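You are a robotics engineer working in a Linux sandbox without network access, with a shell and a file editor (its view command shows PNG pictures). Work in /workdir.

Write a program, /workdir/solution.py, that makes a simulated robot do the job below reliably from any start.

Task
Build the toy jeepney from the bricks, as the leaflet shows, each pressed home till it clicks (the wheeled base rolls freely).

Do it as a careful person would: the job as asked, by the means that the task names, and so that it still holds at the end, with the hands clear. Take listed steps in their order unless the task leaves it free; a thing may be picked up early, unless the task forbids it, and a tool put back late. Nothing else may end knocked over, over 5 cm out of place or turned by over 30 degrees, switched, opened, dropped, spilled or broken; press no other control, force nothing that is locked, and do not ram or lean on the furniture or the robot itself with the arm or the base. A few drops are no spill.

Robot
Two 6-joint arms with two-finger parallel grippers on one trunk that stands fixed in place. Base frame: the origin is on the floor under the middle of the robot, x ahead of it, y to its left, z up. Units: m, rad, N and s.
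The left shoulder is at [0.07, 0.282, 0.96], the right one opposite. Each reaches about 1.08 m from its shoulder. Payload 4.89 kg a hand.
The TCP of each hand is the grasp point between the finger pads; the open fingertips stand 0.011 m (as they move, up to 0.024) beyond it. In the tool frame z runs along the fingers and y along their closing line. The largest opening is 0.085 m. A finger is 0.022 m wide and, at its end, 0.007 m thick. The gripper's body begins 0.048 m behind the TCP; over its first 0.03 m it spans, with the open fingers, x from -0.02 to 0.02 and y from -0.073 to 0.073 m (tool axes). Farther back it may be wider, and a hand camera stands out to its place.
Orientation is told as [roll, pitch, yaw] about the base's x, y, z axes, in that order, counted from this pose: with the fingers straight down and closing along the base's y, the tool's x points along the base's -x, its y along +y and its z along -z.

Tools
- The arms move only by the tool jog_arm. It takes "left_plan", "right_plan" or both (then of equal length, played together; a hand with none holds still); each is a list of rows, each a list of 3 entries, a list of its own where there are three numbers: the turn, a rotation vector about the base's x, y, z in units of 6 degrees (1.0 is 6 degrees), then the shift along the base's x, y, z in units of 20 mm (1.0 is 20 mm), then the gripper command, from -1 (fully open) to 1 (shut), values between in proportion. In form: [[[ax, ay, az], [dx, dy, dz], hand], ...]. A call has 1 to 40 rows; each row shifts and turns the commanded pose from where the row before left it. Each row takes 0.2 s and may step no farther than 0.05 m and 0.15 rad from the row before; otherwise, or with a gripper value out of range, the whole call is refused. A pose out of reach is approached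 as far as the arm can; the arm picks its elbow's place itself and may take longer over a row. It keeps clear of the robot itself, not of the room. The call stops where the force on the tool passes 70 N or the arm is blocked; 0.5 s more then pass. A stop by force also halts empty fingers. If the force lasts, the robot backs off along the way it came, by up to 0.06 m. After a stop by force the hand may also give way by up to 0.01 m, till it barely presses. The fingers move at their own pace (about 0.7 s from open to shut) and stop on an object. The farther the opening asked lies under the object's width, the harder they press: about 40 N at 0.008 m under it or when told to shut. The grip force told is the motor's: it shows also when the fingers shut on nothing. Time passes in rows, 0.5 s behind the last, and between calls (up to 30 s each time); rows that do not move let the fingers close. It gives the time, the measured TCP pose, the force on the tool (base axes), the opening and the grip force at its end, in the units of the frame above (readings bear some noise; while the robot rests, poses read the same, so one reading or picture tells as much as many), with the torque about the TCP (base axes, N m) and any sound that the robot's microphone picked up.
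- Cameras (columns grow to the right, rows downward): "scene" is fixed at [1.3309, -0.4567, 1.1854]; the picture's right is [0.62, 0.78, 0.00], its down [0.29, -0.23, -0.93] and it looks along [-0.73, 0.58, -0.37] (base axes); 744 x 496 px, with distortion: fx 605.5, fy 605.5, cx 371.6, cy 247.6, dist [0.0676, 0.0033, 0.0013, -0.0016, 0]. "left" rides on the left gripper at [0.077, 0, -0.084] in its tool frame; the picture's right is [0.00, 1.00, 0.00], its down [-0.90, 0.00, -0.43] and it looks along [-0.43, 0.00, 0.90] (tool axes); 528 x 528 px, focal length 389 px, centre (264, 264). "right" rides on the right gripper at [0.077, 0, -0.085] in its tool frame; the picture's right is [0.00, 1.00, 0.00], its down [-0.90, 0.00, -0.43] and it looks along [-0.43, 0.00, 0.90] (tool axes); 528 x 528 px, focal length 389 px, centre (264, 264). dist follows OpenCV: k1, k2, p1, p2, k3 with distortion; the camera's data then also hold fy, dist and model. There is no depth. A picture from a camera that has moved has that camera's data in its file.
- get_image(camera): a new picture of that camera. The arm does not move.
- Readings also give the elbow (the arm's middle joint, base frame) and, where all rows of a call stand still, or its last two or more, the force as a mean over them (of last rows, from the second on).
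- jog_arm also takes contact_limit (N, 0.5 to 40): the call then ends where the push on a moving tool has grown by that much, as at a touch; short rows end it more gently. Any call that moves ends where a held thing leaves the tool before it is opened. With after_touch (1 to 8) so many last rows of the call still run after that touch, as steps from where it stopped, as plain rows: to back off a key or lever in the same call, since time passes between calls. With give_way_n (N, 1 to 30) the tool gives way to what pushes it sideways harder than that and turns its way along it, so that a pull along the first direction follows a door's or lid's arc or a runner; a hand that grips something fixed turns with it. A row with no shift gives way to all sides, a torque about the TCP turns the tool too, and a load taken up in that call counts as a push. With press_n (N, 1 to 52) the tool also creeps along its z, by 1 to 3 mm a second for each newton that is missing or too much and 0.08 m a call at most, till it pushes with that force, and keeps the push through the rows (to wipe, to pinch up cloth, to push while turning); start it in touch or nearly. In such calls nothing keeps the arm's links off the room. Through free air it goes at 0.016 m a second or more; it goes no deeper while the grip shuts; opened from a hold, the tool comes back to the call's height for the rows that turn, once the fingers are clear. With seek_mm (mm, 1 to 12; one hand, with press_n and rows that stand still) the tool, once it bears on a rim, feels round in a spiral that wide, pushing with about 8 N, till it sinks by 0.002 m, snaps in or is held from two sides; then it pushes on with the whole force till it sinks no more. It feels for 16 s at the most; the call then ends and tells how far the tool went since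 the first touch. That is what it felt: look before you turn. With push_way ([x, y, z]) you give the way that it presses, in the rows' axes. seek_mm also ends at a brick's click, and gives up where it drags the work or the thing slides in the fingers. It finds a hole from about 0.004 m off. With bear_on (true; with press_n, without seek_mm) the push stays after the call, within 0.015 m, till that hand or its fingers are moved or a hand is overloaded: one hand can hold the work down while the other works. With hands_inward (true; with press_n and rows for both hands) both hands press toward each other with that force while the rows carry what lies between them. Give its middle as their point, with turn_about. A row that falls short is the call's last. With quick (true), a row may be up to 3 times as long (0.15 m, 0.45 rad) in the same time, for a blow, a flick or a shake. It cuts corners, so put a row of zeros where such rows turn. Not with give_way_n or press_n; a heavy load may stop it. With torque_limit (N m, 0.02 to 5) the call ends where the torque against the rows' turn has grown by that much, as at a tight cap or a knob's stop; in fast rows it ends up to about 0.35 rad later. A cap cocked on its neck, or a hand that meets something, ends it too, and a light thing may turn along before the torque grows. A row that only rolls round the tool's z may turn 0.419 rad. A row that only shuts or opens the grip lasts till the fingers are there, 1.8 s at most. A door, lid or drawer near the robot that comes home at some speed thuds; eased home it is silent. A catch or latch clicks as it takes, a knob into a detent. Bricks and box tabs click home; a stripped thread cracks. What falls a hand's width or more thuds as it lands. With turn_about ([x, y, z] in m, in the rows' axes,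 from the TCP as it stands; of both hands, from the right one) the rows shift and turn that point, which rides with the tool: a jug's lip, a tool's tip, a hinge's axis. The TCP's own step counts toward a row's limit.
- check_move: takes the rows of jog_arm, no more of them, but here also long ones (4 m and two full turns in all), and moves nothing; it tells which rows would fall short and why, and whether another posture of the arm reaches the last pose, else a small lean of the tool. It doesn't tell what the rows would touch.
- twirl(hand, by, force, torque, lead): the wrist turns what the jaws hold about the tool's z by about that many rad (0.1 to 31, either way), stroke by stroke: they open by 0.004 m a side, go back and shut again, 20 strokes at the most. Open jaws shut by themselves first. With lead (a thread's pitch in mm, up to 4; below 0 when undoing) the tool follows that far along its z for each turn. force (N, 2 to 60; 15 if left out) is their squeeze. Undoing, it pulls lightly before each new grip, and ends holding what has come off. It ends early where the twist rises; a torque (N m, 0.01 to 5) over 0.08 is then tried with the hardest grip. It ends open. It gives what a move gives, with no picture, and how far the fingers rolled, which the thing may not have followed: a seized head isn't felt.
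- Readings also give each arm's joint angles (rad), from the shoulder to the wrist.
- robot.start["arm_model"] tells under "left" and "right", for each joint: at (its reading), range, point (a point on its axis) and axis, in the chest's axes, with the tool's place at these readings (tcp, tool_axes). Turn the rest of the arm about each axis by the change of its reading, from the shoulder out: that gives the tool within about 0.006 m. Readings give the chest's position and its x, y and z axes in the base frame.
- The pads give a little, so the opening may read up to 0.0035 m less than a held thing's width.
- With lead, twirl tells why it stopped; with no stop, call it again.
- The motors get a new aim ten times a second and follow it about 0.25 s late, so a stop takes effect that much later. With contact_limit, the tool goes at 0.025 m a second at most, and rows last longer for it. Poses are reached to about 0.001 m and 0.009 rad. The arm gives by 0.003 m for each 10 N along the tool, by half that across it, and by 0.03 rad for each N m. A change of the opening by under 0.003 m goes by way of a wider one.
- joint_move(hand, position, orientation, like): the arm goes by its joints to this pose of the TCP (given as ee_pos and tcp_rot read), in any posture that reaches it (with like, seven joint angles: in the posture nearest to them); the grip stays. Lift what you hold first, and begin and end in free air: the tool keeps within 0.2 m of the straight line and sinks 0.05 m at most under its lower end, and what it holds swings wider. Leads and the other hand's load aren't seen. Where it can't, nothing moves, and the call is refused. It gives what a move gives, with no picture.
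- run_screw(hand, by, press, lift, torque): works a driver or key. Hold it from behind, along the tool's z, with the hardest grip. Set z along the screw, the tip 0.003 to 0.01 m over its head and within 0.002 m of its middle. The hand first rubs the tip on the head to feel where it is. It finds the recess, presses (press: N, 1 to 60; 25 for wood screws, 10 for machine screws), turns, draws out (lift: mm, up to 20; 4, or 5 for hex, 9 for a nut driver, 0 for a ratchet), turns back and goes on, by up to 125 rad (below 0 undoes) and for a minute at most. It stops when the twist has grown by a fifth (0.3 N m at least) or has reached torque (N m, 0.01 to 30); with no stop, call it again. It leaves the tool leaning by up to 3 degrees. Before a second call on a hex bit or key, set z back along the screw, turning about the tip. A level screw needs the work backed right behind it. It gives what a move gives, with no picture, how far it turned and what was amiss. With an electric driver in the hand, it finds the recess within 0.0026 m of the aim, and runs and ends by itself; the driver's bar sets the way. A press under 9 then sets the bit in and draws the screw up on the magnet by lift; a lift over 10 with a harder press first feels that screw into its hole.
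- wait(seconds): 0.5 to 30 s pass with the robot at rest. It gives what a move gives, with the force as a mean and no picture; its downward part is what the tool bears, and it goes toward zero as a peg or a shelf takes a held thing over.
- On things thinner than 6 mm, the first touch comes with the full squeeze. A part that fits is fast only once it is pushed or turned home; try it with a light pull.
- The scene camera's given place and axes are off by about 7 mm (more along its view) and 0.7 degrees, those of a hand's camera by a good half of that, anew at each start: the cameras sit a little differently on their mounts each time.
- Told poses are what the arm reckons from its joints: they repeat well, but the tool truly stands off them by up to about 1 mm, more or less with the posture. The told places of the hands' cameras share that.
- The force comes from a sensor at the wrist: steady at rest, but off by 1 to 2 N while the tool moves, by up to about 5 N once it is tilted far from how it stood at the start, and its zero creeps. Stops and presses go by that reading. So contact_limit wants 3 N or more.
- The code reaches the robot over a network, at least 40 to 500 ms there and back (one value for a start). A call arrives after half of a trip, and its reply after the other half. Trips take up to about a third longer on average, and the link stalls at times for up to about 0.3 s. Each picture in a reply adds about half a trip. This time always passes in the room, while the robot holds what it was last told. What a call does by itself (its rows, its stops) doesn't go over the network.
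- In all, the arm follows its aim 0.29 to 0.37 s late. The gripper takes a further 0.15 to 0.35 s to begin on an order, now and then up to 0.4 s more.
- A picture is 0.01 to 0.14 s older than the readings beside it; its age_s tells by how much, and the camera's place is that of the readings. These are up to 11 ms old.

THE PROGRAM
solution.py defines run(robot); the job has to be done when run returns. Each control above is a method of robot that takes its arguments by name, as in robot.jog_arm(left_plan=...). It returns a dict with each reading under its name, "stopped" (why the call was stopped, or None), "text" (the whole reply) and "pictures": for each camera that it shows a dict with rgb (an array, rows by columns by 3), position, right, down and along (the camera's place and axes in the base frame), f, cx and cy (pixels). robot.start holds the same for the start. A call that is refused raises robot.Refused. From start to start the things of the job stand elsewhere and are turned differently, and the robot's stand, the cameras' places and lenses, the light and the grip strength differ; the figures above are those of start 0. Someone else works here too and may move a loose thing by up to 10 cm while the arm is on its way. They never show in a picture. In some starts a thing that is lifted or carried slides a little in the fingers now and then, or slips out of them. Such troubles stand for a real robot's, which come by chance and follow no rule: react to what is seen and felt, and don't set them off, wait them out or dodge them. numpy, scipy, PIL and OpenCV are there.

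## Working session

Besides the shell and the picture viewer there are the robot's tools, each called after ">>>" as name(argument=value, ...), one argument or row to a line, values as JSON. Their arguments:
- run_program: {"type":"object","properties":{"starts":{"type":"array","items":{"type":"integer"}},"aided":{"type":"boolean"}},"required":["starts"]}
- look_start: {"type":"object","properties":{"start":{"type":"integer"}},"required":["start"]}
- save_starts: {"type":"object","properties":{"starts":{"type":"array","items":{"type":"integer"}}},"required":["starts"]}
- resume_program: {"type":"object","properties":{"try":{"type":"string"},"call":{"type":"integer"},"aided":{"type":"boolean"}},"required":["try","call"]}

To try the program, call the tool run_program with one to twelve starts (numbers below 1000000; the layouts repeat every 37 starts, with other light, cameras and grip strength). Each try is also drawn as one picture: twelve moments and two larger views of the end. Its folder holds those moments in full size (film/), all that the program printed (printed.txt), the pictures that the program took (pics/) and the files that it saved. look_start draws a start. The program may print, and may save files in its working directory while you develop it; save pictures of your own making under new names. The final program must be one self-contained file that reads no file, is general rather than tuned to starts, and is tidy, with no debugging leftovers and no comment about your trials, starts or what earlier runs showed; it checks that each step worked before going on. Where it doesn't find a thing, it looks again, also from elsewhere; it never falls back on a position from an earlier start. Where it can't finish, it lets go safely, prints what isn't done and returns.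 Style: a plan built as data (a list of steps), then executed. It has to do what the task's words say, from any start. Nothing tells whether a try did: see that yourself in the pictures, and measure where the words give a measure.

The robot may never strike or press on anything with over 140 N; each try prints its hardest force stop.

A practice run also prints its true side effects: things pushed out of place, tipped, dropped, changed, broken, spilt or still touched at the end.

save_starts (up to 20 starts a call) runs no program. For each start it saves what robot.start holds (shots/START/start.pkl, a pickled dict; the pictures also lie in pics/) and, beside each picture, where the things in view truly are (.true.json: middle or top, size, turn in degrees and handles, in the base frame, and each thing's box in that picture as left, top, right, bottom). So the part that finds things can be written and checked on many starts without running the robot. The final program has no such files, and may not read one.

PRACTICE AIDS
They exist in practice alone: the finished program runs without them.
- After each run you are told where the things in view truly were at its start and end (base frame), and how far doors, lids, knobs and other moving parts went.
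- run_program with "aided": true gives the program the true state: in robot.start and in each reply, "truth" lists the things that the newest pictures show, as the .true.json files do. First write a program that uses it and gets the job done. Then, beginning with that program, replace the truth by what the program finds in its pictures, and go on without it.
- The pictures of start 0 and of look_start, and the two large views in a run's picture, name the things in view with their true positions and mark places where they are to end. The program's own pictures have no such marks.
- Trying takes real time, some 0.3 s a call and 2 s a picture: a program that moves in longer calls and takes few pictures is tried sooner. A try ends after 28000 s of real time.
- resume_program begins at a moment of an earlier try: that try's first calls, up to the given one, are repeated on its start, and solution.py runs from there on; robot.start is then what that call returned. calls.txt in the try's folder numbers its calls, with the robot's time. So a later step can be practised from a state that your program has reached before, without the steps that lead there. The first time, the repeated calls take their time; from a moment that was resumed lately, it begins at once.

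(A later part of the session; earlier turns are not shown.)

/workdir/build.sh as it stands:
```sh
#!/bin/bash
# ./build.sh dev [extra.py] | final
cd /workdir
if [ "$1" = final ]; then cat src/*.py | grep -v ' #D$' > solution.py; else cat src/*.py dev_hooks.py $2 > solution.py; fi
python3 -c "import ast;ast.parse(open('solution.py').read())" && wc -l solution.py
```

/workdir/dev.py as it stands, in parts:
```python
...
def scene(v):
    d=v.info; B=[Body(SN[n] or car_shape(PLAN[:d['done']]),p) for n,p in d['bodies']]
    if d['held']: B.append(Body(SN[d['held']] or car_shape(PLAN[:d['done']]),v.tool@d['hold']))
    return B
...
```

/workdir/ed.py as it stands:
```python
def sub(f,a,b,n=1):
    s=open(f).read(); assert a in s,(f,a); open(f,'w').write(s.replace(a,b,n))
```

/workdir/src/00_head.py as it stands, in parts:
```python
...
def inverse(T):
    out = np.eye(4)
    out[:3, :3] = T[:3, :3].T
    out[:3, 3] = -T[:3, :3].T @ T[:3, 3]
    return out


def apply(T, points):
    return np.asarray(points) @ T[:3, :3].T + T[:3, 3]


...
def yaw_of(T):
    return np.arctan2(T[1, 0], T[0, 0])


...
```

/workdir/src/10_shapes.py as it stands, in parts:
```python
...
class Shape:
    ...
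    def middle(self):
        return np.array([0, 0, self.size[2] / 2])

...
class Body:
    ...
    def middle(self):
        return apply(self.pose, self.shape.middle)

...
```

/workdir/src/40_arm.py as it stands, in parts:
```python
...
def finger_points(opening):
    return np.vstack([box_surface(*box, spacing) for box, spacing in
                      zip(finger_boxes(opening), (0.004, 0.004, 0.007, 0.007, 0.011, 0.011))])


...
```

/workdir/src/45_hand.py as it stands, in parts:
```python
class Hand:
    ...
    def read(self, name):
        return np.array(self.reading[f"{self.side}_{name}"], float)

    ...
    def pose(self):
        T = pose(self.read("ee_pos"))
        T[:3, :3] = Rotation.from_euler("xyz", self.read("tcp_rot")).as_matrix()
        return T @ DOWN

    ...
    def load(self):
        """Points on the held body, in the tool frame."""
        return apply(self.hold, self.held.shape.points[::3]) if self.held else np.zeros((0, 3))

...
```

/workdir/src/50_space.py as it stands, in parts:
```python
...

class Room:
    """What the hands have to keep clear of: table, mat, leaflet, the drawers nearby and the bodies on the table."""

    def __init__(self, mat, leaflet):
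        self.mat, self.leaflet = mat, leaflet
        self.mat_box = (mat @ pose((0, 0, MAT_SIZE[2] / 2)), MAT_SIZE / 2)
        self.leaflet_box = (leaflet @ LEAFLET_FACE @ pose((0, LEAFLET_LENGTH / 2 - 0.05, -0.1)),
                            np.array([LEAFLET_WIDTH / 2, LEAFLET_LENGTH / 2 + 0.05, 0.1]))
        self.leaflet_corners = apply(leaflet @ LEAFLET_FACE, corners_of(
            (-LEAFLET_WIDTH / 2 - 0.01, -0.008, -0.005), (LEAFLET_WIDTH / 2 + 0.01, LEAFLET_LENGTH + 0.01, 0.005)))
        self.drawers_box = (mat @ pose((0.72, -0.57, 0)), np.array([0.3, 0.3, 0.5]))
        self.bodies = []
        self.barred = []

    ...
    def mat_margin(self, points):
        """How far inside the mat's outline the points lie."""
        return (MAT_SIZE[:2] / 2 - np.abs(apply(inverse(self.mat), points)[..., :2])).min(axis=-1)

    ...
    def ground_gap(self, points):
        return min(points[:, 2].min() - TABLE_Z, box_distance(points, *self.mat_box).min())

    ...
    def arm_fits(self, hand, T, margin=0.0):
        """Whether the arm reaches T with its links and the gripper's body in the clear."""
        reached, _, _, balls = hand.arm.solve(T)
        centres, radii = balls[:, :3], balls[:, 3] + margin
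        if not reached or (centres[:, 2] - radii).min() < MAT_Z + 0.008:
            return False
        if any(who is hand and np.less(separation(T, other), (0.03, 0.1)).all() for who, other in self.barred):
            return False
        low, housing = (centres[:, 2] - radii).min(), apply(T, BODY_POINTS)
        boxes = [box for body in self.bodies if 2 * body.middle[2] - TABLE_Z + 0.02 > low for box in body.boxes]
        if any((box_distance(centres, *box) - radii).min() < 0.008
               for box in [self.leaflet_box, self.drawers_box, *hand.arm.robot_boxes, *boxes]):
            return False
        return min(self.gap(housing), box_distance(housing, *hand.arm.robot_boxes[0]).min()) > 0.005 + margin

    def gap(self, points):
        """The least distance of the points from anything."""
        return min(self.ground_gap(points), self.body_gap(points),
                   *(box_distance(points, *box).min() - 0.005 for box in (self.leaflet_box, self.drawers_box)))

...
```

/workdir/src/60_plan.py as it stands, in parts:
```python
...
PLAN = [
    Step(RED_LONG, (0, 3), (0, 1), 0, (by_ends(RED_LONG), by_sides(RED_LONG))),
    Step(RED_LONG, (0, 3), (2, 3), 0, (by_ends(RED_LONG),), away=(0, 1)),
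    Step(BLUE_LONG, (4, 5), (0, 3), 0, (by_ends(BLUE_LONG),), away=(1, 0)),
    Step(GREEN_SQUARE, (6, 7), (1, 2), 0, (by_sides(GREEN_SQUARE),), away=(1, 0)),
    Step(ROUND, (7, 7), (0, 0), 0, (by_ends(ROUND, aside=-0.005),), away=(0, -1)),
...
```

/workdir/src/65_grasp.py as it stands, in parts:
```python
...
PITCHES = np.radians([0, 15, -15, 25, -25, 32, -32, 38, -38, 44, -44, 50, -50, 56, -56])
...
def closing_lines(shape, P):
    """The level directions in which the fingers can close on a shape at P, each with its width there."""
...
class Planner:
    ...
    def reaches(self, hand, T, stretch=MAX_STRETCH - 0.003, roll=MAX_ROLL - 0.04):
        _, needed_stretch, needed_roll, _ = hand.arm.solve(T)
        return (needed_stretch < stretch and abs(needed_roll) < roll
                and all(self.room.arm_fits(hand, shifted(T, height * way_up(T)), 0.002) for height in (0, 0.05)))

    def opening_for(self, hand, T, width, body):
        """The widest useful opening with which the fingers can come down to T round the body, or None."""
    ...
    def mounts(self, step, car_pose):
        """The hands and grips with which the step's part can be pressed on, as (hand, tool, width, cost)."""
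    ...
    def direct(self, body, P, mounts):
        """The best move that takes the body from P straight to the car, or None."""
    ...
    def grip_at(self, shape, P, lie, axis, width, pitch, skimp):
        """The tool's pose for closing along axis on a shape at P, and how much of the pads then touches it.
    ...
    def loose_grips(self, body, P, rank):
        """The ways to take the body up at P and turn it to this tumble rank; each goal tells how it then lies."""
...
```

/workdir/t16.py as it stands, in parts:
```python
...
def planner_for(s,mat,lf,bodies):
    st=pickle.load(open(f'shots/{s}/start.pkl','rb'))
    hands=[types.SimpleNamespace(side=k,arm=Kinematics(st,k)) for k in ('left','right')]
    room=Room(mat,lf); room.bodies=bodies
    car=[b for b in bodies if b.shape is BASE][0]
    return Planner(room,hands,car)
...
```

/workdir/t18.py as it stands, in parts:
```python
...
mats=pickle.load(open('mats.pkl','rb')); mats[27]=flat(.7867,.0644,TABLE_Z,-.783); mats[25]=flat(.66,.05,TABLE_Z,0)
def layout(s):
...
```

```bash
cd /workdir && cat src/80_build.py src/90_run.py dev_hooks.py; cat t18.py t19.py
```

```text
# ---------------------------------------------------------------- building

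# How far a body may be off what is believed of it, and the shifts and turns at which it is looked for again.
RESTING = (0.002, 0.002, 0.0003, 0.003, 0.003, 0.03), [(0.003, 0, 0, 0, 0, 0), (0, 0.003, 0, 0, 0, 0)]
ROLLING = (0.004, 0.004, 0.0005, 0.005, 0.005, 0.05), [(0.004, 0, 0, 0, 0, 0), (0, 0.003, 0, 0, 0, 0)]
PERCHED = (0.002, 0.002, 0.002, 0.05, 0.05, 0.05), [(0, 0, 0.003, 0, 0, 0), (0.003, 0, 0, 0, 0, 0)]
HELD = (0.0007, 0.0007, 0.0007, 0.012, 0.03, 0.012), [(0, 0, 0.004, 0, 0, 0)]
SLID = ((0.0006, 0.0007, 0.004, 0.012, 0.05, 0.012),
        [(0.004, 0, 0, 0, 0, 0), (0, 0, 0.004, 0, 0, 0), (0, 0, 0, 0, 0.2, 0), (0, 0, 0, 0, 0.45, 0)])
# Where a part is tried, one after the other, if it comes down on top of the studs and not round them.
FEELING_ROUND = 0.0005 * np.array([(0, 0), (0, 0), (0, 0), (1, 0), (-1, 0), (0, 1), (0, -1)])
HOVER = 0.0062
TOUCH_N = 4
MOVES_PER_PART = 14


class Builder(Scout):
    """Carries out the moves, and checks each of them."""

    def __init__(self, robot):
        super().__init__(robot)
        self.done = []
        self.move = None

    def follow_up(self, body, view, doubt, frame):
        """Renews the body's pose from the view; returns whether the view shows it there."""
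        hiders = self.room.bodies + [hand.held for hand in self.hands if hand.held]
        before = body.pose
        support = track(body, view, Belief(before, doubt[0], frame), hiders, doubt[1])
        log("   track", view.number, body.shape.name.split()[-1], "%.2f" % support, mm(inverse(before) @ body.pose), against_truth(body, view) if support < GOOD_SUPPORT else "") #D
        seen = support > (CAR_SUPPORT if body is self.car else FAIR_SUPPORT)
        if not seen:
            body.pose = before
        return seen

    def gauge(self, hand):
        """Measures how the held part sits in the fingers; returns the view."""
        body, view = hand.held, hand.picture()
        for doubt in (HELD, SLID):
            body.pose = before = view.tool @ hand.hold
            seen = self.follow_up(body, view, doubt, view.tool)
            if seen and separation(body.pose, before)[0] < 0.0012:
                break
        if not seen:
            raise Trouble(f"the {body.shape.name} is not seen in the fingers")
        hand.hold = inverse(view.tool) @ body.pose
        return view

    def pick(self, move):
        """Grips the move's body and lifts it."""
        hand, body = move.hand, move.body
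        body.pose = move.start
        up = way_up(body.pose @ move.tool)
        self.travel(hand, shifted(body.pose @ move.tool, 0.045 * up), move.opening)
        if not self.follow_up(body, hand.picture(), RESTING, body.pose if tumble_rank(body.pose) == 0 else np.eye(4)):
            raise Trouble(f"the {body.shape.name} is no longer where it was")
        move.start, T = body.pose, body.pose @ move.tool
        hand.line(shifted(T, 0.038 * up))
        if move.width == BY_STUDS.width:
            # The studs are so low that the fingertips have to rest on the plate.
            hand.line(shifted(T, 0.012 * up), 0.01, opening=move.width + 0.004)
            hand.line_up(shifted(T, 0.008 * up), np.zeros(3))
            hand.line(shifted(hand.aim, -0.013 * up), 0.001, contact_limit=TOUCH_N)
        else:
            hand.line(T, 0.005, contact_limit=TOUCH_N + 1)
        log("  down", mm(inverse(T) @ hand.pose)) #D
        if (hand.pose - T)[:3, 3] @ up > 0.002:
            raise Trouble("the fingers met something on the way down")
        hand.rest(opening=0)
        log("  width %.1f of %.1f" % (hand.width * 1000, move.width * 1000), hand.read("finger_force")) #D
        if not -0.004 < hand.width - move.width < 0.002:
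            raise Trouble(f"the fingers did not close on the {body.shape.name}")
        self.room.bodies.remove(body)
        missed = (inverse(hand.pose) @ T)[:3, 3] * [1, 0, move.width != BY_STUDS.width]
        hand.held, hand.hold, hand.held_width = body, shifted(inverse(move.tool), missed), hand.width
        hand.rise(max(CARRY_Z - apply(body.pose, body.shape.corners)[:, 2].min(), 0.02))
        self.gauge(hand)

    def let_go(self, hand, spare):
        """Opens the fingers a little and draws them off the part, which is then a body of the room again."""
        body, hand.held = hand.held, None
        body.pose = hand.pose @ hand.hold
        self.room.bodies.append(body)
        hand.rest(opening=hand.held_width + spare)
        hand.line(shifted(hand.aim, 0.045 * way_up(hand.aim)), 0.015)

    def lower(self, hand, T):
        """Brings the held part down from above T till it touches, and lets go."""
        if not hand.line(shifted(T, -0.012 * Z_AXIS), 0.004, contact_limit=TOUCH_N):
            hand.rise(-0.02, 0.004, contact_limit=TOUCH_N)
        log("  set down", mm(inverse(T) @ hand.pose)) #D
        self.let_go(hand, 0.008)

    def set_down(self, hand, goal):
        self.travel(hand, shifted(goal @ inverse(hand.hold), (CARRY_Z - MAT_Z) * Z_AXIS))
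        with contextlib.suppress(Trouble):
            self.gauge(hand)
        hand.line(shifted(goal @ inverse(hand.hold), 0.04 * Z_AXIS))
        self.lower(hand, goal @ inverse(hand.hold))

    def offset(self, body, step):
        """How far the body is off its slot: sideways at most, and in height at its middle."""
        feet = corners_of((*-body.shape.size[:2] / 2, 0), (*body.shape.size[:2] / 2, 0)) * (body.shape is not ROUND)
        turns = [flat(0, 0, 0, 2 * np.pi * k / body.shape.turns) for k in range(body.shape.turns)]
        gaps = min((apply(inverse(self.car.pose @ step.slot) @ body.pose @ turn, feet) - feet for turn in turns),
                   key=np.linalg.norm)
        log("  offset", mm(inverse(self.car.pose @ step.slot) @ body.pose), "side %.1f high %.1f" % (1000 * np.abs(gaps[:, :2]).max(), 1000 * gaps[:, 2].mean())) #D
        return np.abs(gaps[:, :2]).max(), gaps[:, 2].mean()

    def sight(self, hand, step):
        """Measures the held part and the car in one picture; returns how far the part is off its slot."""
        view = self.gauge(hand)
        if not self.follow_up(self.car, view, ROLLING, self.car.pose):
            raise Trouble("the car is no longer where it was")
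        T = self.car.pose @ step.slot @ inverse(hand.hold)
        fingers = apply(T, finger_points(hand.width))
        if T[2, 2] > -0.93 or not self.room.arm_fits(hand, T) or self.room.body_gap(fingers) < -0.0025:
            raise Trouble(f"the {step.shape.name} sits badly in the fingers")
        return self.offset(hand.held, step)

    def set_on(self, hand, step):
        """Sets the held part on its studs, and presses it as hard as it can be without sliding in the fingers."""
        def over(height, aside):
            return self.car.pose @ flat(*aside, height) @ step.slot @ inverse(hand.hold)

        high, away = self.car.shape.size[2] + STUD_H + 0.016 - step.slot[2, 3], np.array(step.away)
        force = 9 if step.gentle else np.clip(0.7 * hand.read("finger_force"), 9, step.force + 4)
        self.travel(hand, over(high, 0.003 * away))
        self.sight(hand, step)
        hand.line(over(high - 0.006, 0.003 * away))
        hand.line(over(HOVER + 0.001, 0.002 * away), 0.005, contact_limit=TOUCH_N)
        for aside in FEELING_ROUND:
            self.sight(hand, step)
            hand.line_up(over(HOVER, aside + 0.0001 * away), hand.hold[:3, 3])
            hand.rise(-HOVER - 0.001, 0.001, contact_limit=TOUCH_N)
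            if self.clicks:
                return
            sideways, height = self.sight(hand, step)
            if sideways < 0.001 and height < (0.0034 if step.shape is ROUND else 0.0046):
                self.press(hand, force)
                if self.clicks:
                    return
                # A part that needs more force than that only has to have slipped over the tops of its studs.
                sideways, height = self.sight(hand, step)
                if sideways < 0.001 and height < (0.0036 if force < 4 * step.studs - 3 else 0.0015):
                    return
            # The part stands on top of the studs, and that tells its distance from the camera better than a picture.
            ray = CAMERA_ON_TOOL[:3, 3] - apply(hand.hold, step.shape.middle)
            if abs(height - STUD_H) < 0.0025:
                hand.hold = shifted(hand.hold, ray / ray[2] * (height - STUD_H))
            hand.rise(0.004)
        raise Trouble(f"the {step.shape.name} does not go onto its studs")

    def press(self, hand, force):
        """Presses straight down, harder and harder, till a click, up to this force, or till something gives way."""
        height = hand.pose[2, 3]
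        for level in [*np.arange(14, force - 3, 10), force]:
            hand.rest(5, press_n=float(level), push_way=[0, 0, -1], bear_on=True)
            log("  press %.0f" % level, hand.force, len(self.clicks), "sunk %.1f" % (1000 * (height - hand.pose[2, 3]))) #D
            if height - hand.pose[2, 3] > 0.007:
                return
            if self.clicks:
                break
        hand.rest(2, press_n=float(level), push_way=[0, 0, -1])
        log("  eased", hand.read("ft_force"), len(self.clicks)) #D

    def press_with_tips(self, hand, step, tool):
        """Presses on the top of a part that sits on its studs, with the fingers shut."""
        T = self.car.pose @ flat(*step.bearing) @ step.slot @ tool
        T[2, 3] += step.shape.size[2] + STUD_H + tip_length(0) - tool[2, 3]
        self.travel(hand, shifted(T, 0.02 * Z_AXIS))
        hand.rest(opening=0)
        hand.line(shifted(T, -0.002 * Z_AXIS), 0.003, contact_limit=TOUCH_N)
        if not self.clicks:
            self.press(hand, step.force)
        hand.rise(0.03)
        hand.rest(opening=0.06)

    def press_home(self, hand, body, step, tool):
        """Looks at a part that stands on its studs, and presses till it has clicked and is flush."""
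        for presses in range(4):
            view, before = hand.picture(), self.car.pose
            if not self.follow_up(self.car, view, ROLLING, before):
                break
            body.pose = self.car.pose @ (step.slot if self.clicks or presses else inverse(before) @ body.pose)
            if not self.follow_up(body, view, PERCHED, body.pose):
                break
            sideways, height = self.offset(body, step)
            if sideways < 0.002 and (self.clicks and height < 0.0025 or presses == 3 and height < 0.001):
                self.room.bodies.remove(body)
                self.done.append(step)
                self.clicks.clear()
                self.car.shape = car_shape(self.done)
                return
            if sideways > 0.0015 or height > 0.0039 or presses == 3 or self.clicks:
                break
            self.press_with_tips(hand, step, tool)
        raise Trouble(f"the {step.shape.name} did not go home")

    def missing(self):
        """The shapes that are still needed and not known to lie anywhere."""
        needed = collections.Counter(step.shape for step in PLAN[len(self.done):])
        return list((needed - collections.Counter(body.shape for body in self.room.bodies)).elements())

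    def obtain(self, step, shunned):
        """A loose part for the step that has just been seen from close by."""
        shape, seen = step.shape, []
        for _ in range(8):
            bodies = [body for body in self.room.bodies if body.shape.colour == shape.colour and body not in seen
                      and (body.shape is shape or body.score < SURE_SCORE + 0.1 or shape.colour == "green")]
            guess = min(bodies, default=None, key=lambda body: (
                body.shape is not shape, any(np.linalg.norm(body.middle - point) < 0.01 for point in shunned),
                np.linalg.norm(body.middle - apply(self.car.pose, step.slot[:3, 3]))))
            body = guess and self.inspect(guess)
            if body and body.shape is shape:
                return body
            seen.append(body)
            if not guess or (not body and shape in self.missing()):
                return self.seek(shape, guess and guess.middle, self.missing())
        raise Trouble(f"no {shape.name} can be made out")

    def choose(self, body, step):
        """The next move for this step, after a fresh look at whatever else it moves; or None."""
        for fresh in (False, True):
            planner, steps = Planner(self.room, self.hands, self.car), PLAN[len(self.done):]
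            move = (not planner.site_suits(self.car.pose, steps) and planner.for_car(steps)
                    or step.shape is WINDOW and planner.for_later() or planner.for_part(body, step))
            if fresh or not move or move.body is body:
                return move
            if move.body is self.car:
                self.find_car()
            else:
                self.inspect(move.body)

    def advance(self, step, shunned):
        """Makes one move toward having the step done."""
        body = self.obtain(step, shunned)
        sideways, height = self.offset(body, step)
        mounts = Planner(self.room, self.hands, self.car).mounts(step, self.car.pose)
        if mounts and sideways < 0.0015 and height < 0.003:
            hand, tool, _, _ = min(mounts, key=lambda mount: mount[3])
            self.travel(hand, shifted(self.car.pose @ step.slot @ tool, 0.045 * Z_AXIS), 0.06)
            return self.press_home(hand, body, step, tool)
        move = self.choose(body, step)
        if not move:
            shunned.append(body.middle)
            raise Trouble(f"no hand can take the {step.shape.name} to its place")
        log("move", move.body.shape.name, move.hand.side, "direct" if move.goal is None else mm(move.goal), "tool tilt %.0f" % np.degrees(np.pi - tilt_of(move.start @ move.tool))) #D
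        self.move, hand = move, move.hand
        self.clicks.clear()
        self.pick(move)
        if move.goal is None:
            self.set_on(hand, step)
            self.let_go(hand, 0.005)
            self.press_home(hand, move.body, step, move.tool)
        else:
            self.set_down(hand, move.goal)
            if move.body is self.car:
                self.find_car()

    def free_hand(self):
        """After trouble in a move: puts back what the hand still holds, and lifts the hand clear."""
        hand = self.move.hand
        if hand.held and self.clicks:
            self.let_go(hand, 0.005)
        if hand.held and hand.width > hand.held_width - 0.004:
            with contextlib.suppress(Trouble):
                hand.rise(0.02)
                self.set_down(hand, self.move.start)
        if hand.held and hand.width > hand.held_width - 0.004:
            with contextlib.suppress(Trouble):
                self.lower(hand, shifted(hand.aim, (MAT_Z - (hand.aim @ hand.hold)[2, 3]) * Z_AXIS))
        hand.held, where = None, hand.pose[:3, 3]
        hand.rest(opening=max(hand.opening, hand.width + 0.005))
        hand.line(shifted(hand.aim, max(CARRY_Z + 0.03 - where[2], 0.03) * way_up(hand.aim)), 0.015)
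        return where

    def recover(self):
        """Frees the hand, and looks for the car and for a part that was lost."""
        body, where = (self.move.body, self.free_hand()) if self.move else (self.car, None)
        self.move = None
        self.find_car()
        if body not in self.room.bodies and body.shape is not self.car.shape:
            self.seek(body.shape, where, self.missing())

    def add(self, step):
        """Brings the step's part onto the car, by way of the mat where one grip won't do."""
        shunned, trouble = [], None
        for _ in range(MOVES_PER_PART):
            try:
                if trouble:
                    self.recover()
                self.advance(step, shunned)
                self.move = trouble = None
            except Trouble as error:
                trouble = error
                log("TROUBLE", error) #D
            if step in self.done:
                return
            if len(shunned) > 3:
                break
        raise trouble or Trouble(f"the {step.shape.name} does not get to its place")

    def doubtful_steps(self):
        """Looks the finished car over from all round; returns the steps whose parts are not seen in place."""
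        views = self.views_of(self.car.middle, 0.2, 4)
        fit({self.car: Belief(self.car.pose, ROLLING[0], self.car.pose)}, views, FINE[1:], self.room.bodies)
        members = self.car.members
        log("final", [round(float(edge_support(m, views, members).mean()), 2) for m in members]) #D
        return [step for step, member in zip(self.done, members[1:])
                if edge_support(member, views, members).mean() < POOR_SUPPORT]

    def retire(self):
        """Leaves both hands empty and clear of the work."""
        if self.move:
            self.free_hand()
        for hand in self.hands if self.room else ():
            try:
                self.park(hand)
            except Trouble:
                hand.rise(0.1, contact_limit=TOUCH_N)


def run(robot):
    builder = Builder(robot)
    try:
        builder.survey()
        save_room(builder) #D
        for step in PLAN:
            log("STEP", PLAN.index(step), step.shape.name) #D
            builder.add(step)
        doubtful = builder.doubtful_steps()
        print("Not seen in place: " + ", ".join(step.shape.name for step in doubtful) if doubtful
              else "The jeepney is built.")
    except Trouble as trouble:
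        left = PLAN[len(builder.done):]
        print(f"Stopped: {trouble}. Not done: " + (", ".join(step.shape.name for step in left) or "the last look"))
    finally:
        builder.retire()
import pickle,time,traceback
np.set_printoptions(suppress=True,precision=1,linewidth=200)
SHOTS=[]; TAG=['']; LOG=open('log.txt','w'); NOW=[0]
def _picture(self):
    r=self.reading=self.listen(self.robot.get_image(camera=self.side)); p=dict(r['pictures'][self.side]); v=View(self,p)
    p['rgb']=cv2.imencode('.png',p['rgb'])[1]; v.number=len(SHOTS)
    SHOTS.append(dict(tag=TAG[0],side=self.side,pic=p,tool=self.pose,width=self.width,truth=r.get('truth'),mount=self.mount,mat_colour=self.mat_colour,told_mount=self.told_mount,
        held=self.held and self.held.shape.name,hold=self.hold,done=len(BUILDER[0].done),
        bodies=[(b.shape.name,b.pose) for b in BUILDER[0].room.bodies] if BUILDER[0].room else []))
    v.truth=r.get('truth')
    return v
Hand.picture=_picture
BUILDER=[None]; _init=Builder.__init__
def _binit(self,robot): BUILDER[0]=self; _init(self,robot)
Builder.__init__=_binit
def mm(T): return np.r_[T[:3,3]*1000,np.degrees(rotvec_of(T))].round(1)
def log(*a): print('%5.0f'%NOW[0],*a,file=LOG,flush=True)
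def heard(h,options):
    NOW[0]=h.reading['t']
    L=[l[:150] for l in h.reading['text'].split('\n') if l and not l.startswith(('left_','right_','chest','t:','left joints','right joints'))]
    L=[l.replace('the force on the tool changed by as much as was asked; the commanded pose now lies on the row\'s line, as far along as the tool got'[:60],'touch')[:60] if 'changed by as much' in l else l for l in L]
    L=[l[:l.index('touch')+5] if 'touch' in l and l.startswith('stopped in') else l for l in L]
    if L: log('    >',' | '.join(L)[:130],'w %.1f'%(h.width*1000))
def against_truth(b,view):
    T=[t for t in view.truth or [] if 'size' in t and t['name'].split()[0]==('dark' if b.shape.name in('jeepney','wheeled base') else b.shape.name.split()[0])]
    if not T: return ''
    mid=lambda t:apply(b.pose,[0,0,t['size'][2]/2])
    t=min(T,key=lambda t:np.linalg.norm(mid(t)-t['centre']))
    return 'err %s tilt %d'%(((mid(t)-t['centre'])*1000).round(1),t['tilt'])
def save_room(B):
    pickle.dump(dict(mat=B.room.mat,leaflet=B.room.leaflet,bodies=[(b.shape.name,b.pose,b.score) for b in B.room.bodies],start={k:v for k,v in B.hands[0].robot.start.items() if k!='pictures'}),open('room.pkl','wb'))
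    log('survey',len(B.room.bodies),'bodies; min score %.2f'%min(b.score for b in B.room.bodies),[mm(h.mount) for h in B.hands])
_run=run
def run(robot):
    try: _run(robot)
    except Exception: log(traceback.format_exc()); print(traceback.format_exc()[-300:])
    finally:
        pickle.dump(SHOTS,open('data.pkl','wb')); print('done',len(BUILDER[0].done),'cpu %.0f'%time.process_time())
__name__='x'; exec(open('t16.py').read())
mats=pickle.load(open('mats.pkl','rb')); mats[27]=flat(.7867,.0644,TABLE_Z,-.783); mats[25]=flat(.66,.05,TABLE_Z,0)
def layout(s):
    mat=mats[s]; T=things(s); L=[t for t in T if 'leaf' in t['name']]
    lf=flat(*L[0]['centre'][:2],TABLE_Z,np.radians(L[0]['yaw']))@flat(0,-.096) if L else mat@flat(.02,.185)
    room=Room(mat,lf); B=[]
    for t in T:
        if t['name'] in SH:
            b=tbody(t)
            if t['tilt']>60: b.pose=b.pose@pose(rotvec=(np.pi/2,0,0))
            b.pose=shifted(b.pose,np.r_[t['centre'][:2]-b.middle[:2],0]); c=apply(b.pose,b.shape.corners)
            b.pose[2,3]+=(MAT_Z if room.mat_margin(c).max()>-.002 else TABLE_Z)-c[:,2].min(); B.append(b)
    return mat,lf,B
if len(sys.argv)>1:
  for s in [int(a) for a in sys.argv[1:]]:
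    mat,lf,B=layout(s); print(s,simulate(planner_for(s,mat,lf,B)),flush=True)
A=list(__import__('sys').argv); __import__('sys').argv=A[:1]; exec(open('t18.py').read())
def why(s,xy,n=4,P=None):
    if P is None: P=planner_for(s,*layout(s))
    room=P.room; b=min(room.bodies,key=lambda b:np.linalg.norm(b.middle[:2]-xy))
    G=list(P.loose_grips(b,b.pose,0))
    print(s,b.shape.name,b.middle,'yaw %.0f'%np.degrees(yaw_of(b.pose)),'margin %.3f'%room.mat_margin(b.middle),'grips',len(G),'spots',len(P.free_spots(b,())),'near',sorted(round(float(np.linalg.norm(o.middle-b.middle)),3) for o in room.bodies if o is not b)[:2])
    rows=[]
    for (axis,width),sign,pitch in itertools.product(closing_lines(b.shape,b.pose),(1,-1),PITCHES):
        T,c=P.grip_at(b.shape,b.pose,sign*axis,width,pitch,0)
        if not c: continue
        for h in P.hands:
            r,st,roll,balls=h.arm.solve(T); pts=apply(T,BODY_POINTS)
            if room.ground_gap(pts)>.005 and (balls[:,2]-balls[:,3]).min()>MAT_Z: rows.append((st,f'  {h.side[0]} w{width*1000:.0f} s{sign} p{np.degrees(pitch):.0f} st {st:.3f} roll {roll:.2f} ballz {(balls[:,2]-balls[:,3]).min()-MAT_Z:.3f} leaf {(box_distance(balls[:, :3], *room.leaflet_box) - balls[:, 3]).min():.3f} body {room.body_gap(pts):.3f} fg {room.body_gap(apply(T,finger_points(width+.005)),[b]):.4f} {room.ground_gap(apply(T,finger_points(width+.005))):.4f} {P.reaches(h,T)}'))
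    for r in sorted(rows)[:n]: print(r[1])
    for m in G[:2]: print('   setdowns',[len(list(P.set_downs(m,sp))) for sp in P.free_spots(b,())[:20]])
if len(A)==1:
    why(3,(1.038,-.071)); why(4,(1.014,-.006),2); why(6,(1.047,.063)); why(7,(.989,.013),2); why(22,(1.042,-.038)); why(7,(.617,-.011),2); why(29,(.461,.193),2); why(34,(.471,.149),2)
```

```bash
cd /workdir && cat t16.py | head -60; ls shots | head -50; python3 -c "
import json,glob
for s in (0,17,3,22):
    f=glob.glob(f'shots/{s}/pics/*scene*.true.json')
    for g in f:
        for t in json.load(open(g)) if isinstance(json.load(open(g)),list) else json.load(open(g)).get('things',[]):
            if 'brick' not in t['name'] and 'plate' not in t['name'] and 'window' not in t['name']: print(s,t)
"
```

```text
exec(open('dev.py').read())
import types
def planner_for(s,mat,lf,bodies):
    st=pickle.load(open(f'shots/{s}/start.pkl','rb'))
    hands=[types.SimpleNamespace(side=k,arm=Kinematics(st,k)) for k in ('left','right')]
    room=Room(mat,lf); room.bodies=bodies
    car=[b for b in bodies if b.shape is BASE][0]
    return Planner(room,hands,car)
def simulate(P,verbose=True):
    room,car=P.room,P.car; done=[]; out=[]
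    for step in PLAN:
        for n in range(6):
            t=time.time(); m=None; b=car
            if not P.site_suits(car.pose,PLAN[len(done):]): m=P.for_car(PLAN[len(done):])
            else:
                b=min((b for b in room.bodies if b.shape is step.shape),key=lambda b:np.linalg.norm(b.middle-car.middle)); m=step.shape is WINDOW and P.for_later() or P.for_part(b,step)
            t=time.time()-t
            if not m: out.append(f'FAIL[{step.shape.name} {b.middle.round(3)} tilt {np.degrees(tilt_of(b.pose)):.0f} {t:.0f}s]'); b is car or room.bodies.remove(b); break
            if m.goal is None: out.append(m.hand.side[0]+('' if m.opening-m.width>.015 else '!' if m.opening-m.width>.009 else '!!')); room.bodies.remove(m.body); break
            out.append(f"({'CLEAR ' if m.body.shape is not step.shape else ''}{m.body.shape.name.split()[0]} {m.body.shape.name.split()[1][:10]} {m.hand.side[0]} {np.degrees(np.pi-tilt_of(m.start@m.tool)):.0f}>{np.degrees(np.pi-tilt_of(m.goal@m.tool)):.0f} {t:.0f}s)"); m.body.pose=m.goal
        else: out.append('LOOP')
        done.append(step); car.shape=car_shape(done)
    return ' '.join(out)
if __name__=='__main__':
  for s in [int(a) for a in sys.argv[1:]] or RUNS:
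    H,V,B,mat=loadcal(s); lf=find_leaflet([v for v in V if v.tag=='over'],mat)[1]
    print(s,len(B),simulate(planner_for(s,mat,lf,B)),flush=True)
0
1
10
11
12
13
14
15
16
17
18
19
2
20
21
22
23
24
25
26
27
28
29
3
30
31
32
33
34
35
36
4
5
6
7
8
9
0 {'name': 'dark grey wheeled base', 'centre': [0.624, 0.081, 0.747], 'size': [0.128, 0.09, 0.036], 'yaw': 71.0, 'tilt': 0, 'foot_top_z': [0.729, 0.765], 'box': [314, 277, 402, 314]}
0 {'name': 'jeepney leaflet', 'centre': [0.664, 0.431, 0.853], 'size': [0.42, 0.193, 0.265], 'yaw': 2.0, 'tilt': 0, 'foot_top_z': [0.72, 0.985], 'box': [403, 110, 666, 324]}
17 {'name': 'dark grey wheeled base', 'centre': [0.898, 0.188, 0.747], 'size': [0.128, 0.09, 0.036], 'yaw': 171.0, 'tilt': 0, 'foot_top_z': [0.729, 0.765], 'box': [405, 260, 485, 293]}
17 {'name': 'toy wheel', 'centre': [0.856, 0.235, 0.743], 'moves': 'turns', 'axis': [-0.15, -0.99, 0.0], 'pivot': [0.856, 0.235, 0.743], 'now': -0.0, 'shut_open': [0.0, 360.0]}
3 {'name': 'dark grey wheeled base', 'centre': [0.618, 0.085, 0.747], 'size': [0.128, 0.09, 0.036], 'yaw': -103.0, 'tilt': 0, 'foot_top_z': [0.729, 0.765], 'box': [303, 281, 379, 331]}
3 {'name': 'toy wheel', 'centre': [0.59, 0.142, 0.743], 'moves': 'turns', 'axis': [0.97, -0.23, 0.0], 'pivot': [0.59, 0.142, 0.743], 'now': 0.0, 'shut_open': [0.0, 360.0], 'box': [294, 294, 309, 314]}
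22 {'name': 'dark grey wheeled base', 'centre': [0.675, 0.079, 0.747], 'size': [0.128, 0.09, 0.036], 'yaw': 108.0, 'tilt': 0, 'foot_top_z': [0.729, 0.765], 'box': [268, 270, 358, 308]}
22 {'name': 'jeepney leaflet', 'centre': [0.692, 0.332, 0.853], 'size': [0.42, 0.193, 0.265], 'yaw': 3.0, 'tilt': 0, 'foot_top_z': [0.72, 0.985], 'box': [80, 110, 337, 317]}
```

```bash
cd /workdir; ls shots/17/pics shots/0/pics; python3 - <<'E'
import cv2,numpy as np,glob
ims=[]
for s in (0,17,3,22,5,9):
    f=sorted(glob.glob(f'shots/{s}/pics/*scene.png'))[0]; im=cv2.imread(f); cv2.putText(im,str(s),(10,30),0,1,(0,0,255),2); ims.append(im)
cv2.imwrite('/tmp/z.png',np.vstack([np.hstack(ims[i:i+2]) for i in (0,2,4)]))
E
```

```text
shots/0/pics:
000_left.json
000_left.png
000_left.true.json
000_right.json
000_right.png
000_right.true.json
000_scene.json
000_scene.png
000_scene.true.json

shots/17/pics:
000_left.json
000_left.png
000_left.true.json
000_right.json
000_right.png
000_right.true.json
000_scene.json
000_scene.png
000_scene.true.json
```

View /tmp/z.png

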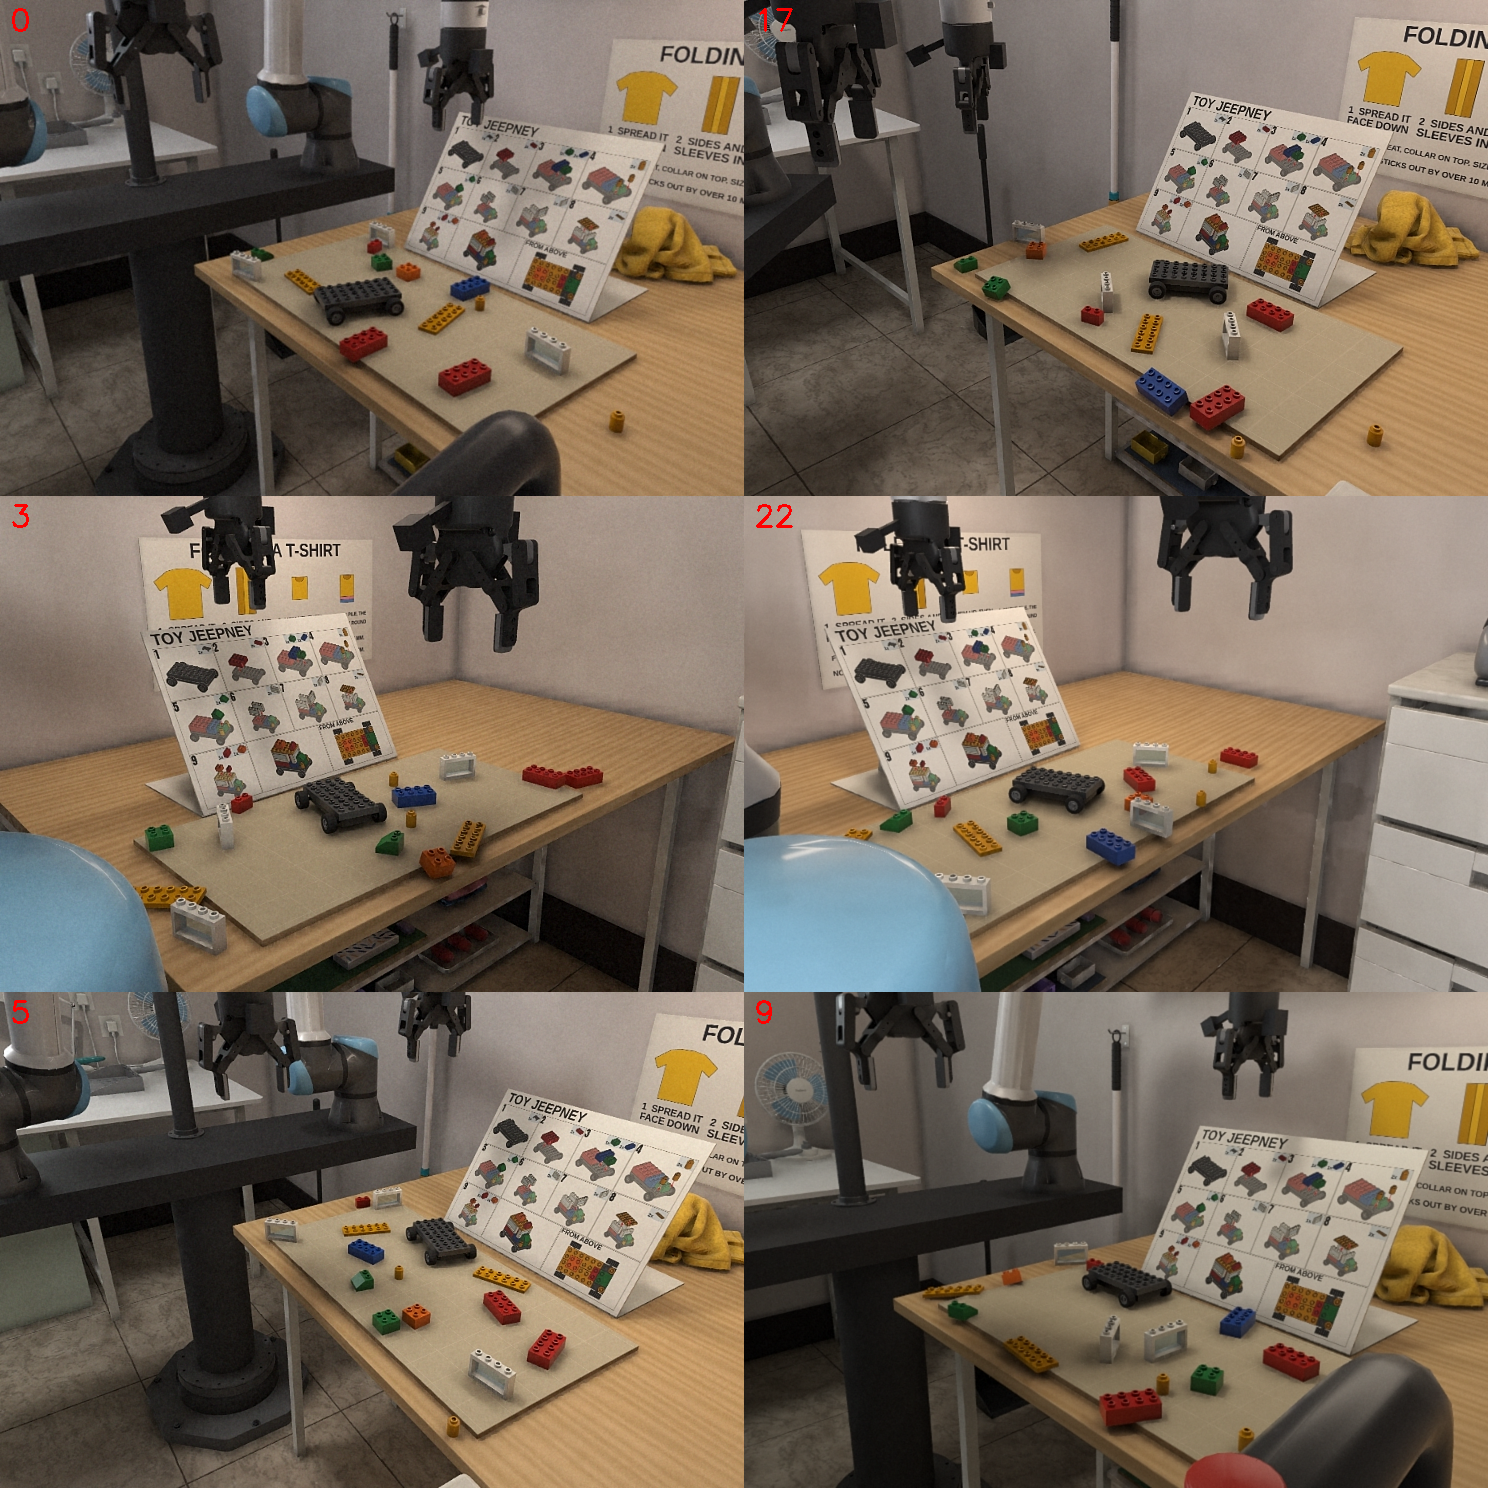

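```bash
cd /workdir && cat > t33.py <<'E'
import sys; A=sys.argv; sys.argv=A[:1]
exec(open('t18.py').read())
import json
def ray(s,px):
    c=json.load(open(f'shots/{s}/pics/000_scene.json'))
    K=np.array([[c['f'],0,c['cx']],[0,c.get('fy',c['f']),c['cy']],[0,0,1]])
    u=cv2.undistortPoints(np.array([[px]],float),K,np.array(c.get('dist',[0]*5),float))[0,0]
    return np.array(c['position']),np.array(c['right'])*u[0]+np.array(c['down'])*u[1]+np.array(c['along'])
for s,px in ((17,(596,481)),(5,(462,481)),(22,(645,187)),(22,(712,158)),(3,(743,195))):
    e,d=ray(s,px); print(s,e.round(2),'mat',mats[s][:2,3].round(2),np.degrees(yaw_of(mats[s])).round())
    for z in (.85,.9,.95,1.0):
        p=e+d*(z-e[2])/d[2]; print('   ',z,p.round(3),apply(inverse(mats[s]),p).round(3))
E
python3 t33.py
```

```text
17 [ 0.78 -0.78  1.25] mat [0.86 0.11] -46.0
    0.85 [ 0.963 -0.375  0.85 ] [ 0.426 -0.256  0.13 ]
    0.9 [ 0.941 -0.426  0.9  ] [ 0.447 -0.306  0.18 ]
    0.95 [ 0.919 -0.476  0.95 ] [ 0.468 -0.357  0.23 ]
    1.0 [ 0.896 -0.526  1.   ] [ 0.489 -0.408  0.28 ]
5 [ 1.38 -0.41  1.27] mat [0.71 0.15] -0.0
    0.85 [ 1.125 -0.146  0.85 ] [ 0.414 -0.296  0.13 ]
    0.9 [ 1.155 -0.178  0.9  ] [ 0.445 -0.328  0.18 ]
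    0.95 [ 1.186 -0.209  0.95 ] [ 0.475 -0.359  0.23 ]
    1.0 [ 1.216 -0.241  1.   ] [ 0.506 -0.39   0.28 ]
22 [-0.02 -0.61  1.15] mat [0.71 0.05] -0.0
    0.85 [ 1.4   -0.203  0.85 ] [ 0.689 -0.249  0.13 ]
    0.9 [ 1.167 -0.271  0.9  ] [ 0.455 -0.318  0.18 ]
    0.95 [ 0.933 -0.339  0.95 ] [ 0.222 -0.386  0.23 ]
    1.0 [ 0.699 -0.406  1.   ] [-0.012 -0.455  0.28 ]
22 [-0.02 -0.61  1.15] mat [0.71 0.05] -0.0
    0.85 [ 1.851 -0.223  0.85 ] [ 1.139 -0.269  0.13 ]
    0.9 [ 1.542 -0.288  0.9  ] [ 0.831 -0.334  0.18 ]
    0.95 [ 1.234 -0.352  0.95 ] [ 0.523 -0.4    0.23 ]
    1.0 [ 0.926 -0.417  1.   ] [ 0.215 -0.465  0.28 ]
3 [ 0.03 -0.63  1.13] mat [0.66 0.05] -0.0
    0.85 [ 1.351 -0.201  0.85 ] [ 0.695 -0.246  0.13 ]
    0.9 [ 1.114 -0.279  0.9  ] [ 0.457 -0.324  0.18 ]
    0.95 [ 0.876 -0.356  0.95 ] [ 0.22  -0.402  0.23 ]
    1.0 [ 0.638 -0.434  1.   ] [-0.018 -0.48   0.28 ]
```

```bash
cd /workdir && cat >> t33.py <<'E'
print('kettle')
for s,px in ((22,(735,186)),(22,(731,130)),(0,(520,414)),(9,(640,366)),(9,(490,465))):
    e,d=ray(s,px); print(s,px)
    for z in (.9,.95,1.0,1.05,1.1,1.15):
        p=e+d*(z-e[2])/d[2]; print('   ',z,apply(inverse(mats[s]),p).round(3))
E
python3 t33.py | sed -n '/kettle/,$p'
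```

```text
kettle
22 (735, 186)
    0.9 [ 0.557 -0.435  0.18 ]
    0.95 [ 0.303 -0.48   0.23 ]
    1.0 [ 0.049 -0.526  0.28 ]
    1.05 [-0.204 -0.571  0.33 ]
    1.1 [-0.458 -0.616  0.38 ]
    1.15 [-0.712 -0.662  0.43 ]
22 (731, 130)
    0.9 [ 1.329 -0.263  0.18 ]
    0.95 [ 0.922 -0.343  0.23 ]
    1.0 [ 0.516 -0.422  0.28 ]
    1.05 [ 0.109 -0.501  0.33 ]
    1.1 [-0.297 -0.58   0.38 ]
    1.15 [-0.703 -0.66   0.43 ]
0 (520, 414)
    0.9 [ 0.434 -0.28   0.18 ]
    0.95 [ 0.474 -0.337  0.23 ]
    1.0 [ 0.514 -0.395  0.28 ]
    1.05 [ 0.554 -0.452  0.33 ]
    1.1 [ 0.594 -0.509  0.38 ]
    1.15 [ 0.634 -0.567  0.43 ]
9 (640, 366)
    0.9 [ 0.403 -0.153  0.18 ]
    0.95 [ 0.449 -0.253  0.23 ]
    1.0 [ 0.496 -0.353  0.28 ]
    1.05 [ 0.542 -0.452  0.33 ]
    1.1 [ 0.589 -0.552  0.38 ]
    1.15 [ 0.635 -0.652  0.43 ]
9 (490, 465)
    0.9 [ 0.409 -0.332  0.18 ]
    0.95 [ 0.454 -0.391  0.23 ]
    1.0 [ 0.499 -0.45   0.28 ]
    1.05 [ 0.544 -0.509  0.33 ]
    1.1 [ 0.589 -0.568  0.38 ]
    1.15 [ 0.634 -0.627  0.43 ]
```

```bash
cd /workdir && python3 - <<'E'
exec(open('ed.py').read())
sub('src/50_space.py',"""        self.drawers_box = (mat @ pose((0.72, -0.57, 0)), np.array([0.3, 0.3, 0.5]))
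""","""        self.furniture = [self.leaflet_box] + [(mat @ pose(middle), np.array(half)) for middle, half in DRAWERS]
""")
sub('src/50_space.py',"""

class Room:""","""# The drawers beside the table and what stands on them, as (middle, half sizes) in the mat's axes.
DRAWERS = (((0.73, -0.595, -0.11), (0.3, 0.3, 0.3)), ((0.73, -0.66, 0.15), (0.3, 0.3, 0.3)))


class Room:""")
sub('src/50_space.py',"[self.leaflet_box, self.drawers_box, *hand.arm.robot_boxes, *boxes]","self.furniture + hand.arm.robot_boxes + boxes")
sub('src/50_space.py',"for box in (self.leaflet_box, self.drawers_box)))","for box in self.furniture))")
E
sed -n 1,10p src/50_space.py; ./build.sh dev; time python3 t18.py 17 34
```

```text
# ---------------------------------------------------------------- free space

CAMERA_ON_TOOL = np.array([[0, -0.903, -0.430, 0.077], [1, 0, 0, 0], [0, -0.430, 0.903, -0.0835], [0, 0, 0, 1]])
# The drawers beside the table and what stands on them, as (middle, half sizes) in the mat's axes.
DRAWERS = (((0.73, -0.595, -0.11), (0.3, 0.3, 0.3)), ((0.73, -0.66, 0.15), (0.3, 0.3, 0.3)))


class Room:
    """What the hands have to keep clear of: table, mat, leaflet, the drawers nearby and the bodies on the table."""

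2074 solution.py
17 (CLEAR wheeled base l 0>0 0s) (red two-by-fou l 32>32 0s) l (red two-by-fou r 15>15 0s) l (blue two-by-fou r 0>0 0s) l l (yellow round r 15>15 1s) l (yellow round r 44>44 0s) l l l l (white window l 25>25 0s) l (yellow two-by-six l 15>15 0s) l l l l
34 l (red two-by-fou r 25>25 0s) l (blue two-by-fou r 15>15 0s) l l (yellow round l 25>25 1s) l (yellow round r 15>15 1s) l l (white window l 0>0 0s) l l l l FAIL[yellow two-by-six plate [0.471 0.149 0.723] tilt 0 0s] l l
real	0m7.252s
user	0m7.373s
sys	0m0.060s
```

```bash
cd /workdir && cat > t34.py <<'E'
import sys; sys.argv=sys.argv[:1]
exec(open('t18.py').read())
mat,lf,B=layout(34); P=planner_for(34,mat,lf,B)
b=min(B,key=lambda b:np.linalg.norm(b.middle[:2]-(0.471,.149)))
print('car',P.car.middle,np.degrees(yaw_of(P.car.pose)),'plate',b.middle,np.degrees(yaw_of(b.pose)),P.room.mat_margin(apply(b.pose,b.shape.corners)).round(3)[[0,-1]], P.room.mat_margin(apply(b.pose,b.shape.corners)).max())
G=list(P.loose_grips(b,b.pose,0)); print(len(G))
for (axis,width),sign,pitch in itertools.product(closing_lines(b.shape,b.pose),(1,-1),PITCHES[:5]):
    T,c=P.grip_at(b.shape,b.pose,b.pose,sign*axis,width,pitch,0); print(width,sign,round(pitch,2),c, c and [ (P.reaches(h,T),P.opening_for(h,T,width,b)) for h in P.hands])
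m=P.mounts(PLAN[11],P.car.pose); print(P.direct(b,b.pose,m))
for h,tool,w,c in m:
    T=b.pose@tool; print(h.side,P.reaches(h,T),P.room.ground_gap(apply(T,finger_points(w))),P.room.ground_gap(apply(T,finger_points(w+.005))))
E
python3 t34.py; python3 - <<'E'
import cv2,glob
im=cv2.imread('/workdir/shots/34/pics/000_scene.png'); l=cv2.imread('/workdir/shots/34/pics/000_left.png')
import numpy as np
cv2.imwrite('/tmp/z.png',np.hstack([im,l[:496]]))
E
```

```text
car [0.779 0.188 0.745] 135.0 plate [0.471 0.149 0.723] -61.0 [-0.022 -0.011] -0.007521150951212807
0
0.0315 1 0.0 0 0
0.0315 1 0.26 0 0
0.0315 1 -0.26 0 0
0.0315 1 0.44 0 0
0.0315 1 -0.44 0 0
0.0315 -1 0.0 0 0
0.0315 -1 0.26 0 0
0.0315 -1 -0.26 0 0
0.0315 -1 0.44 0 0
0.0315 -1 -0.44 0 0
None
left True -0.002999999999999943 -0.0026329764330990614
left True -0.002999999999999943 -0.0026329764330990614
```

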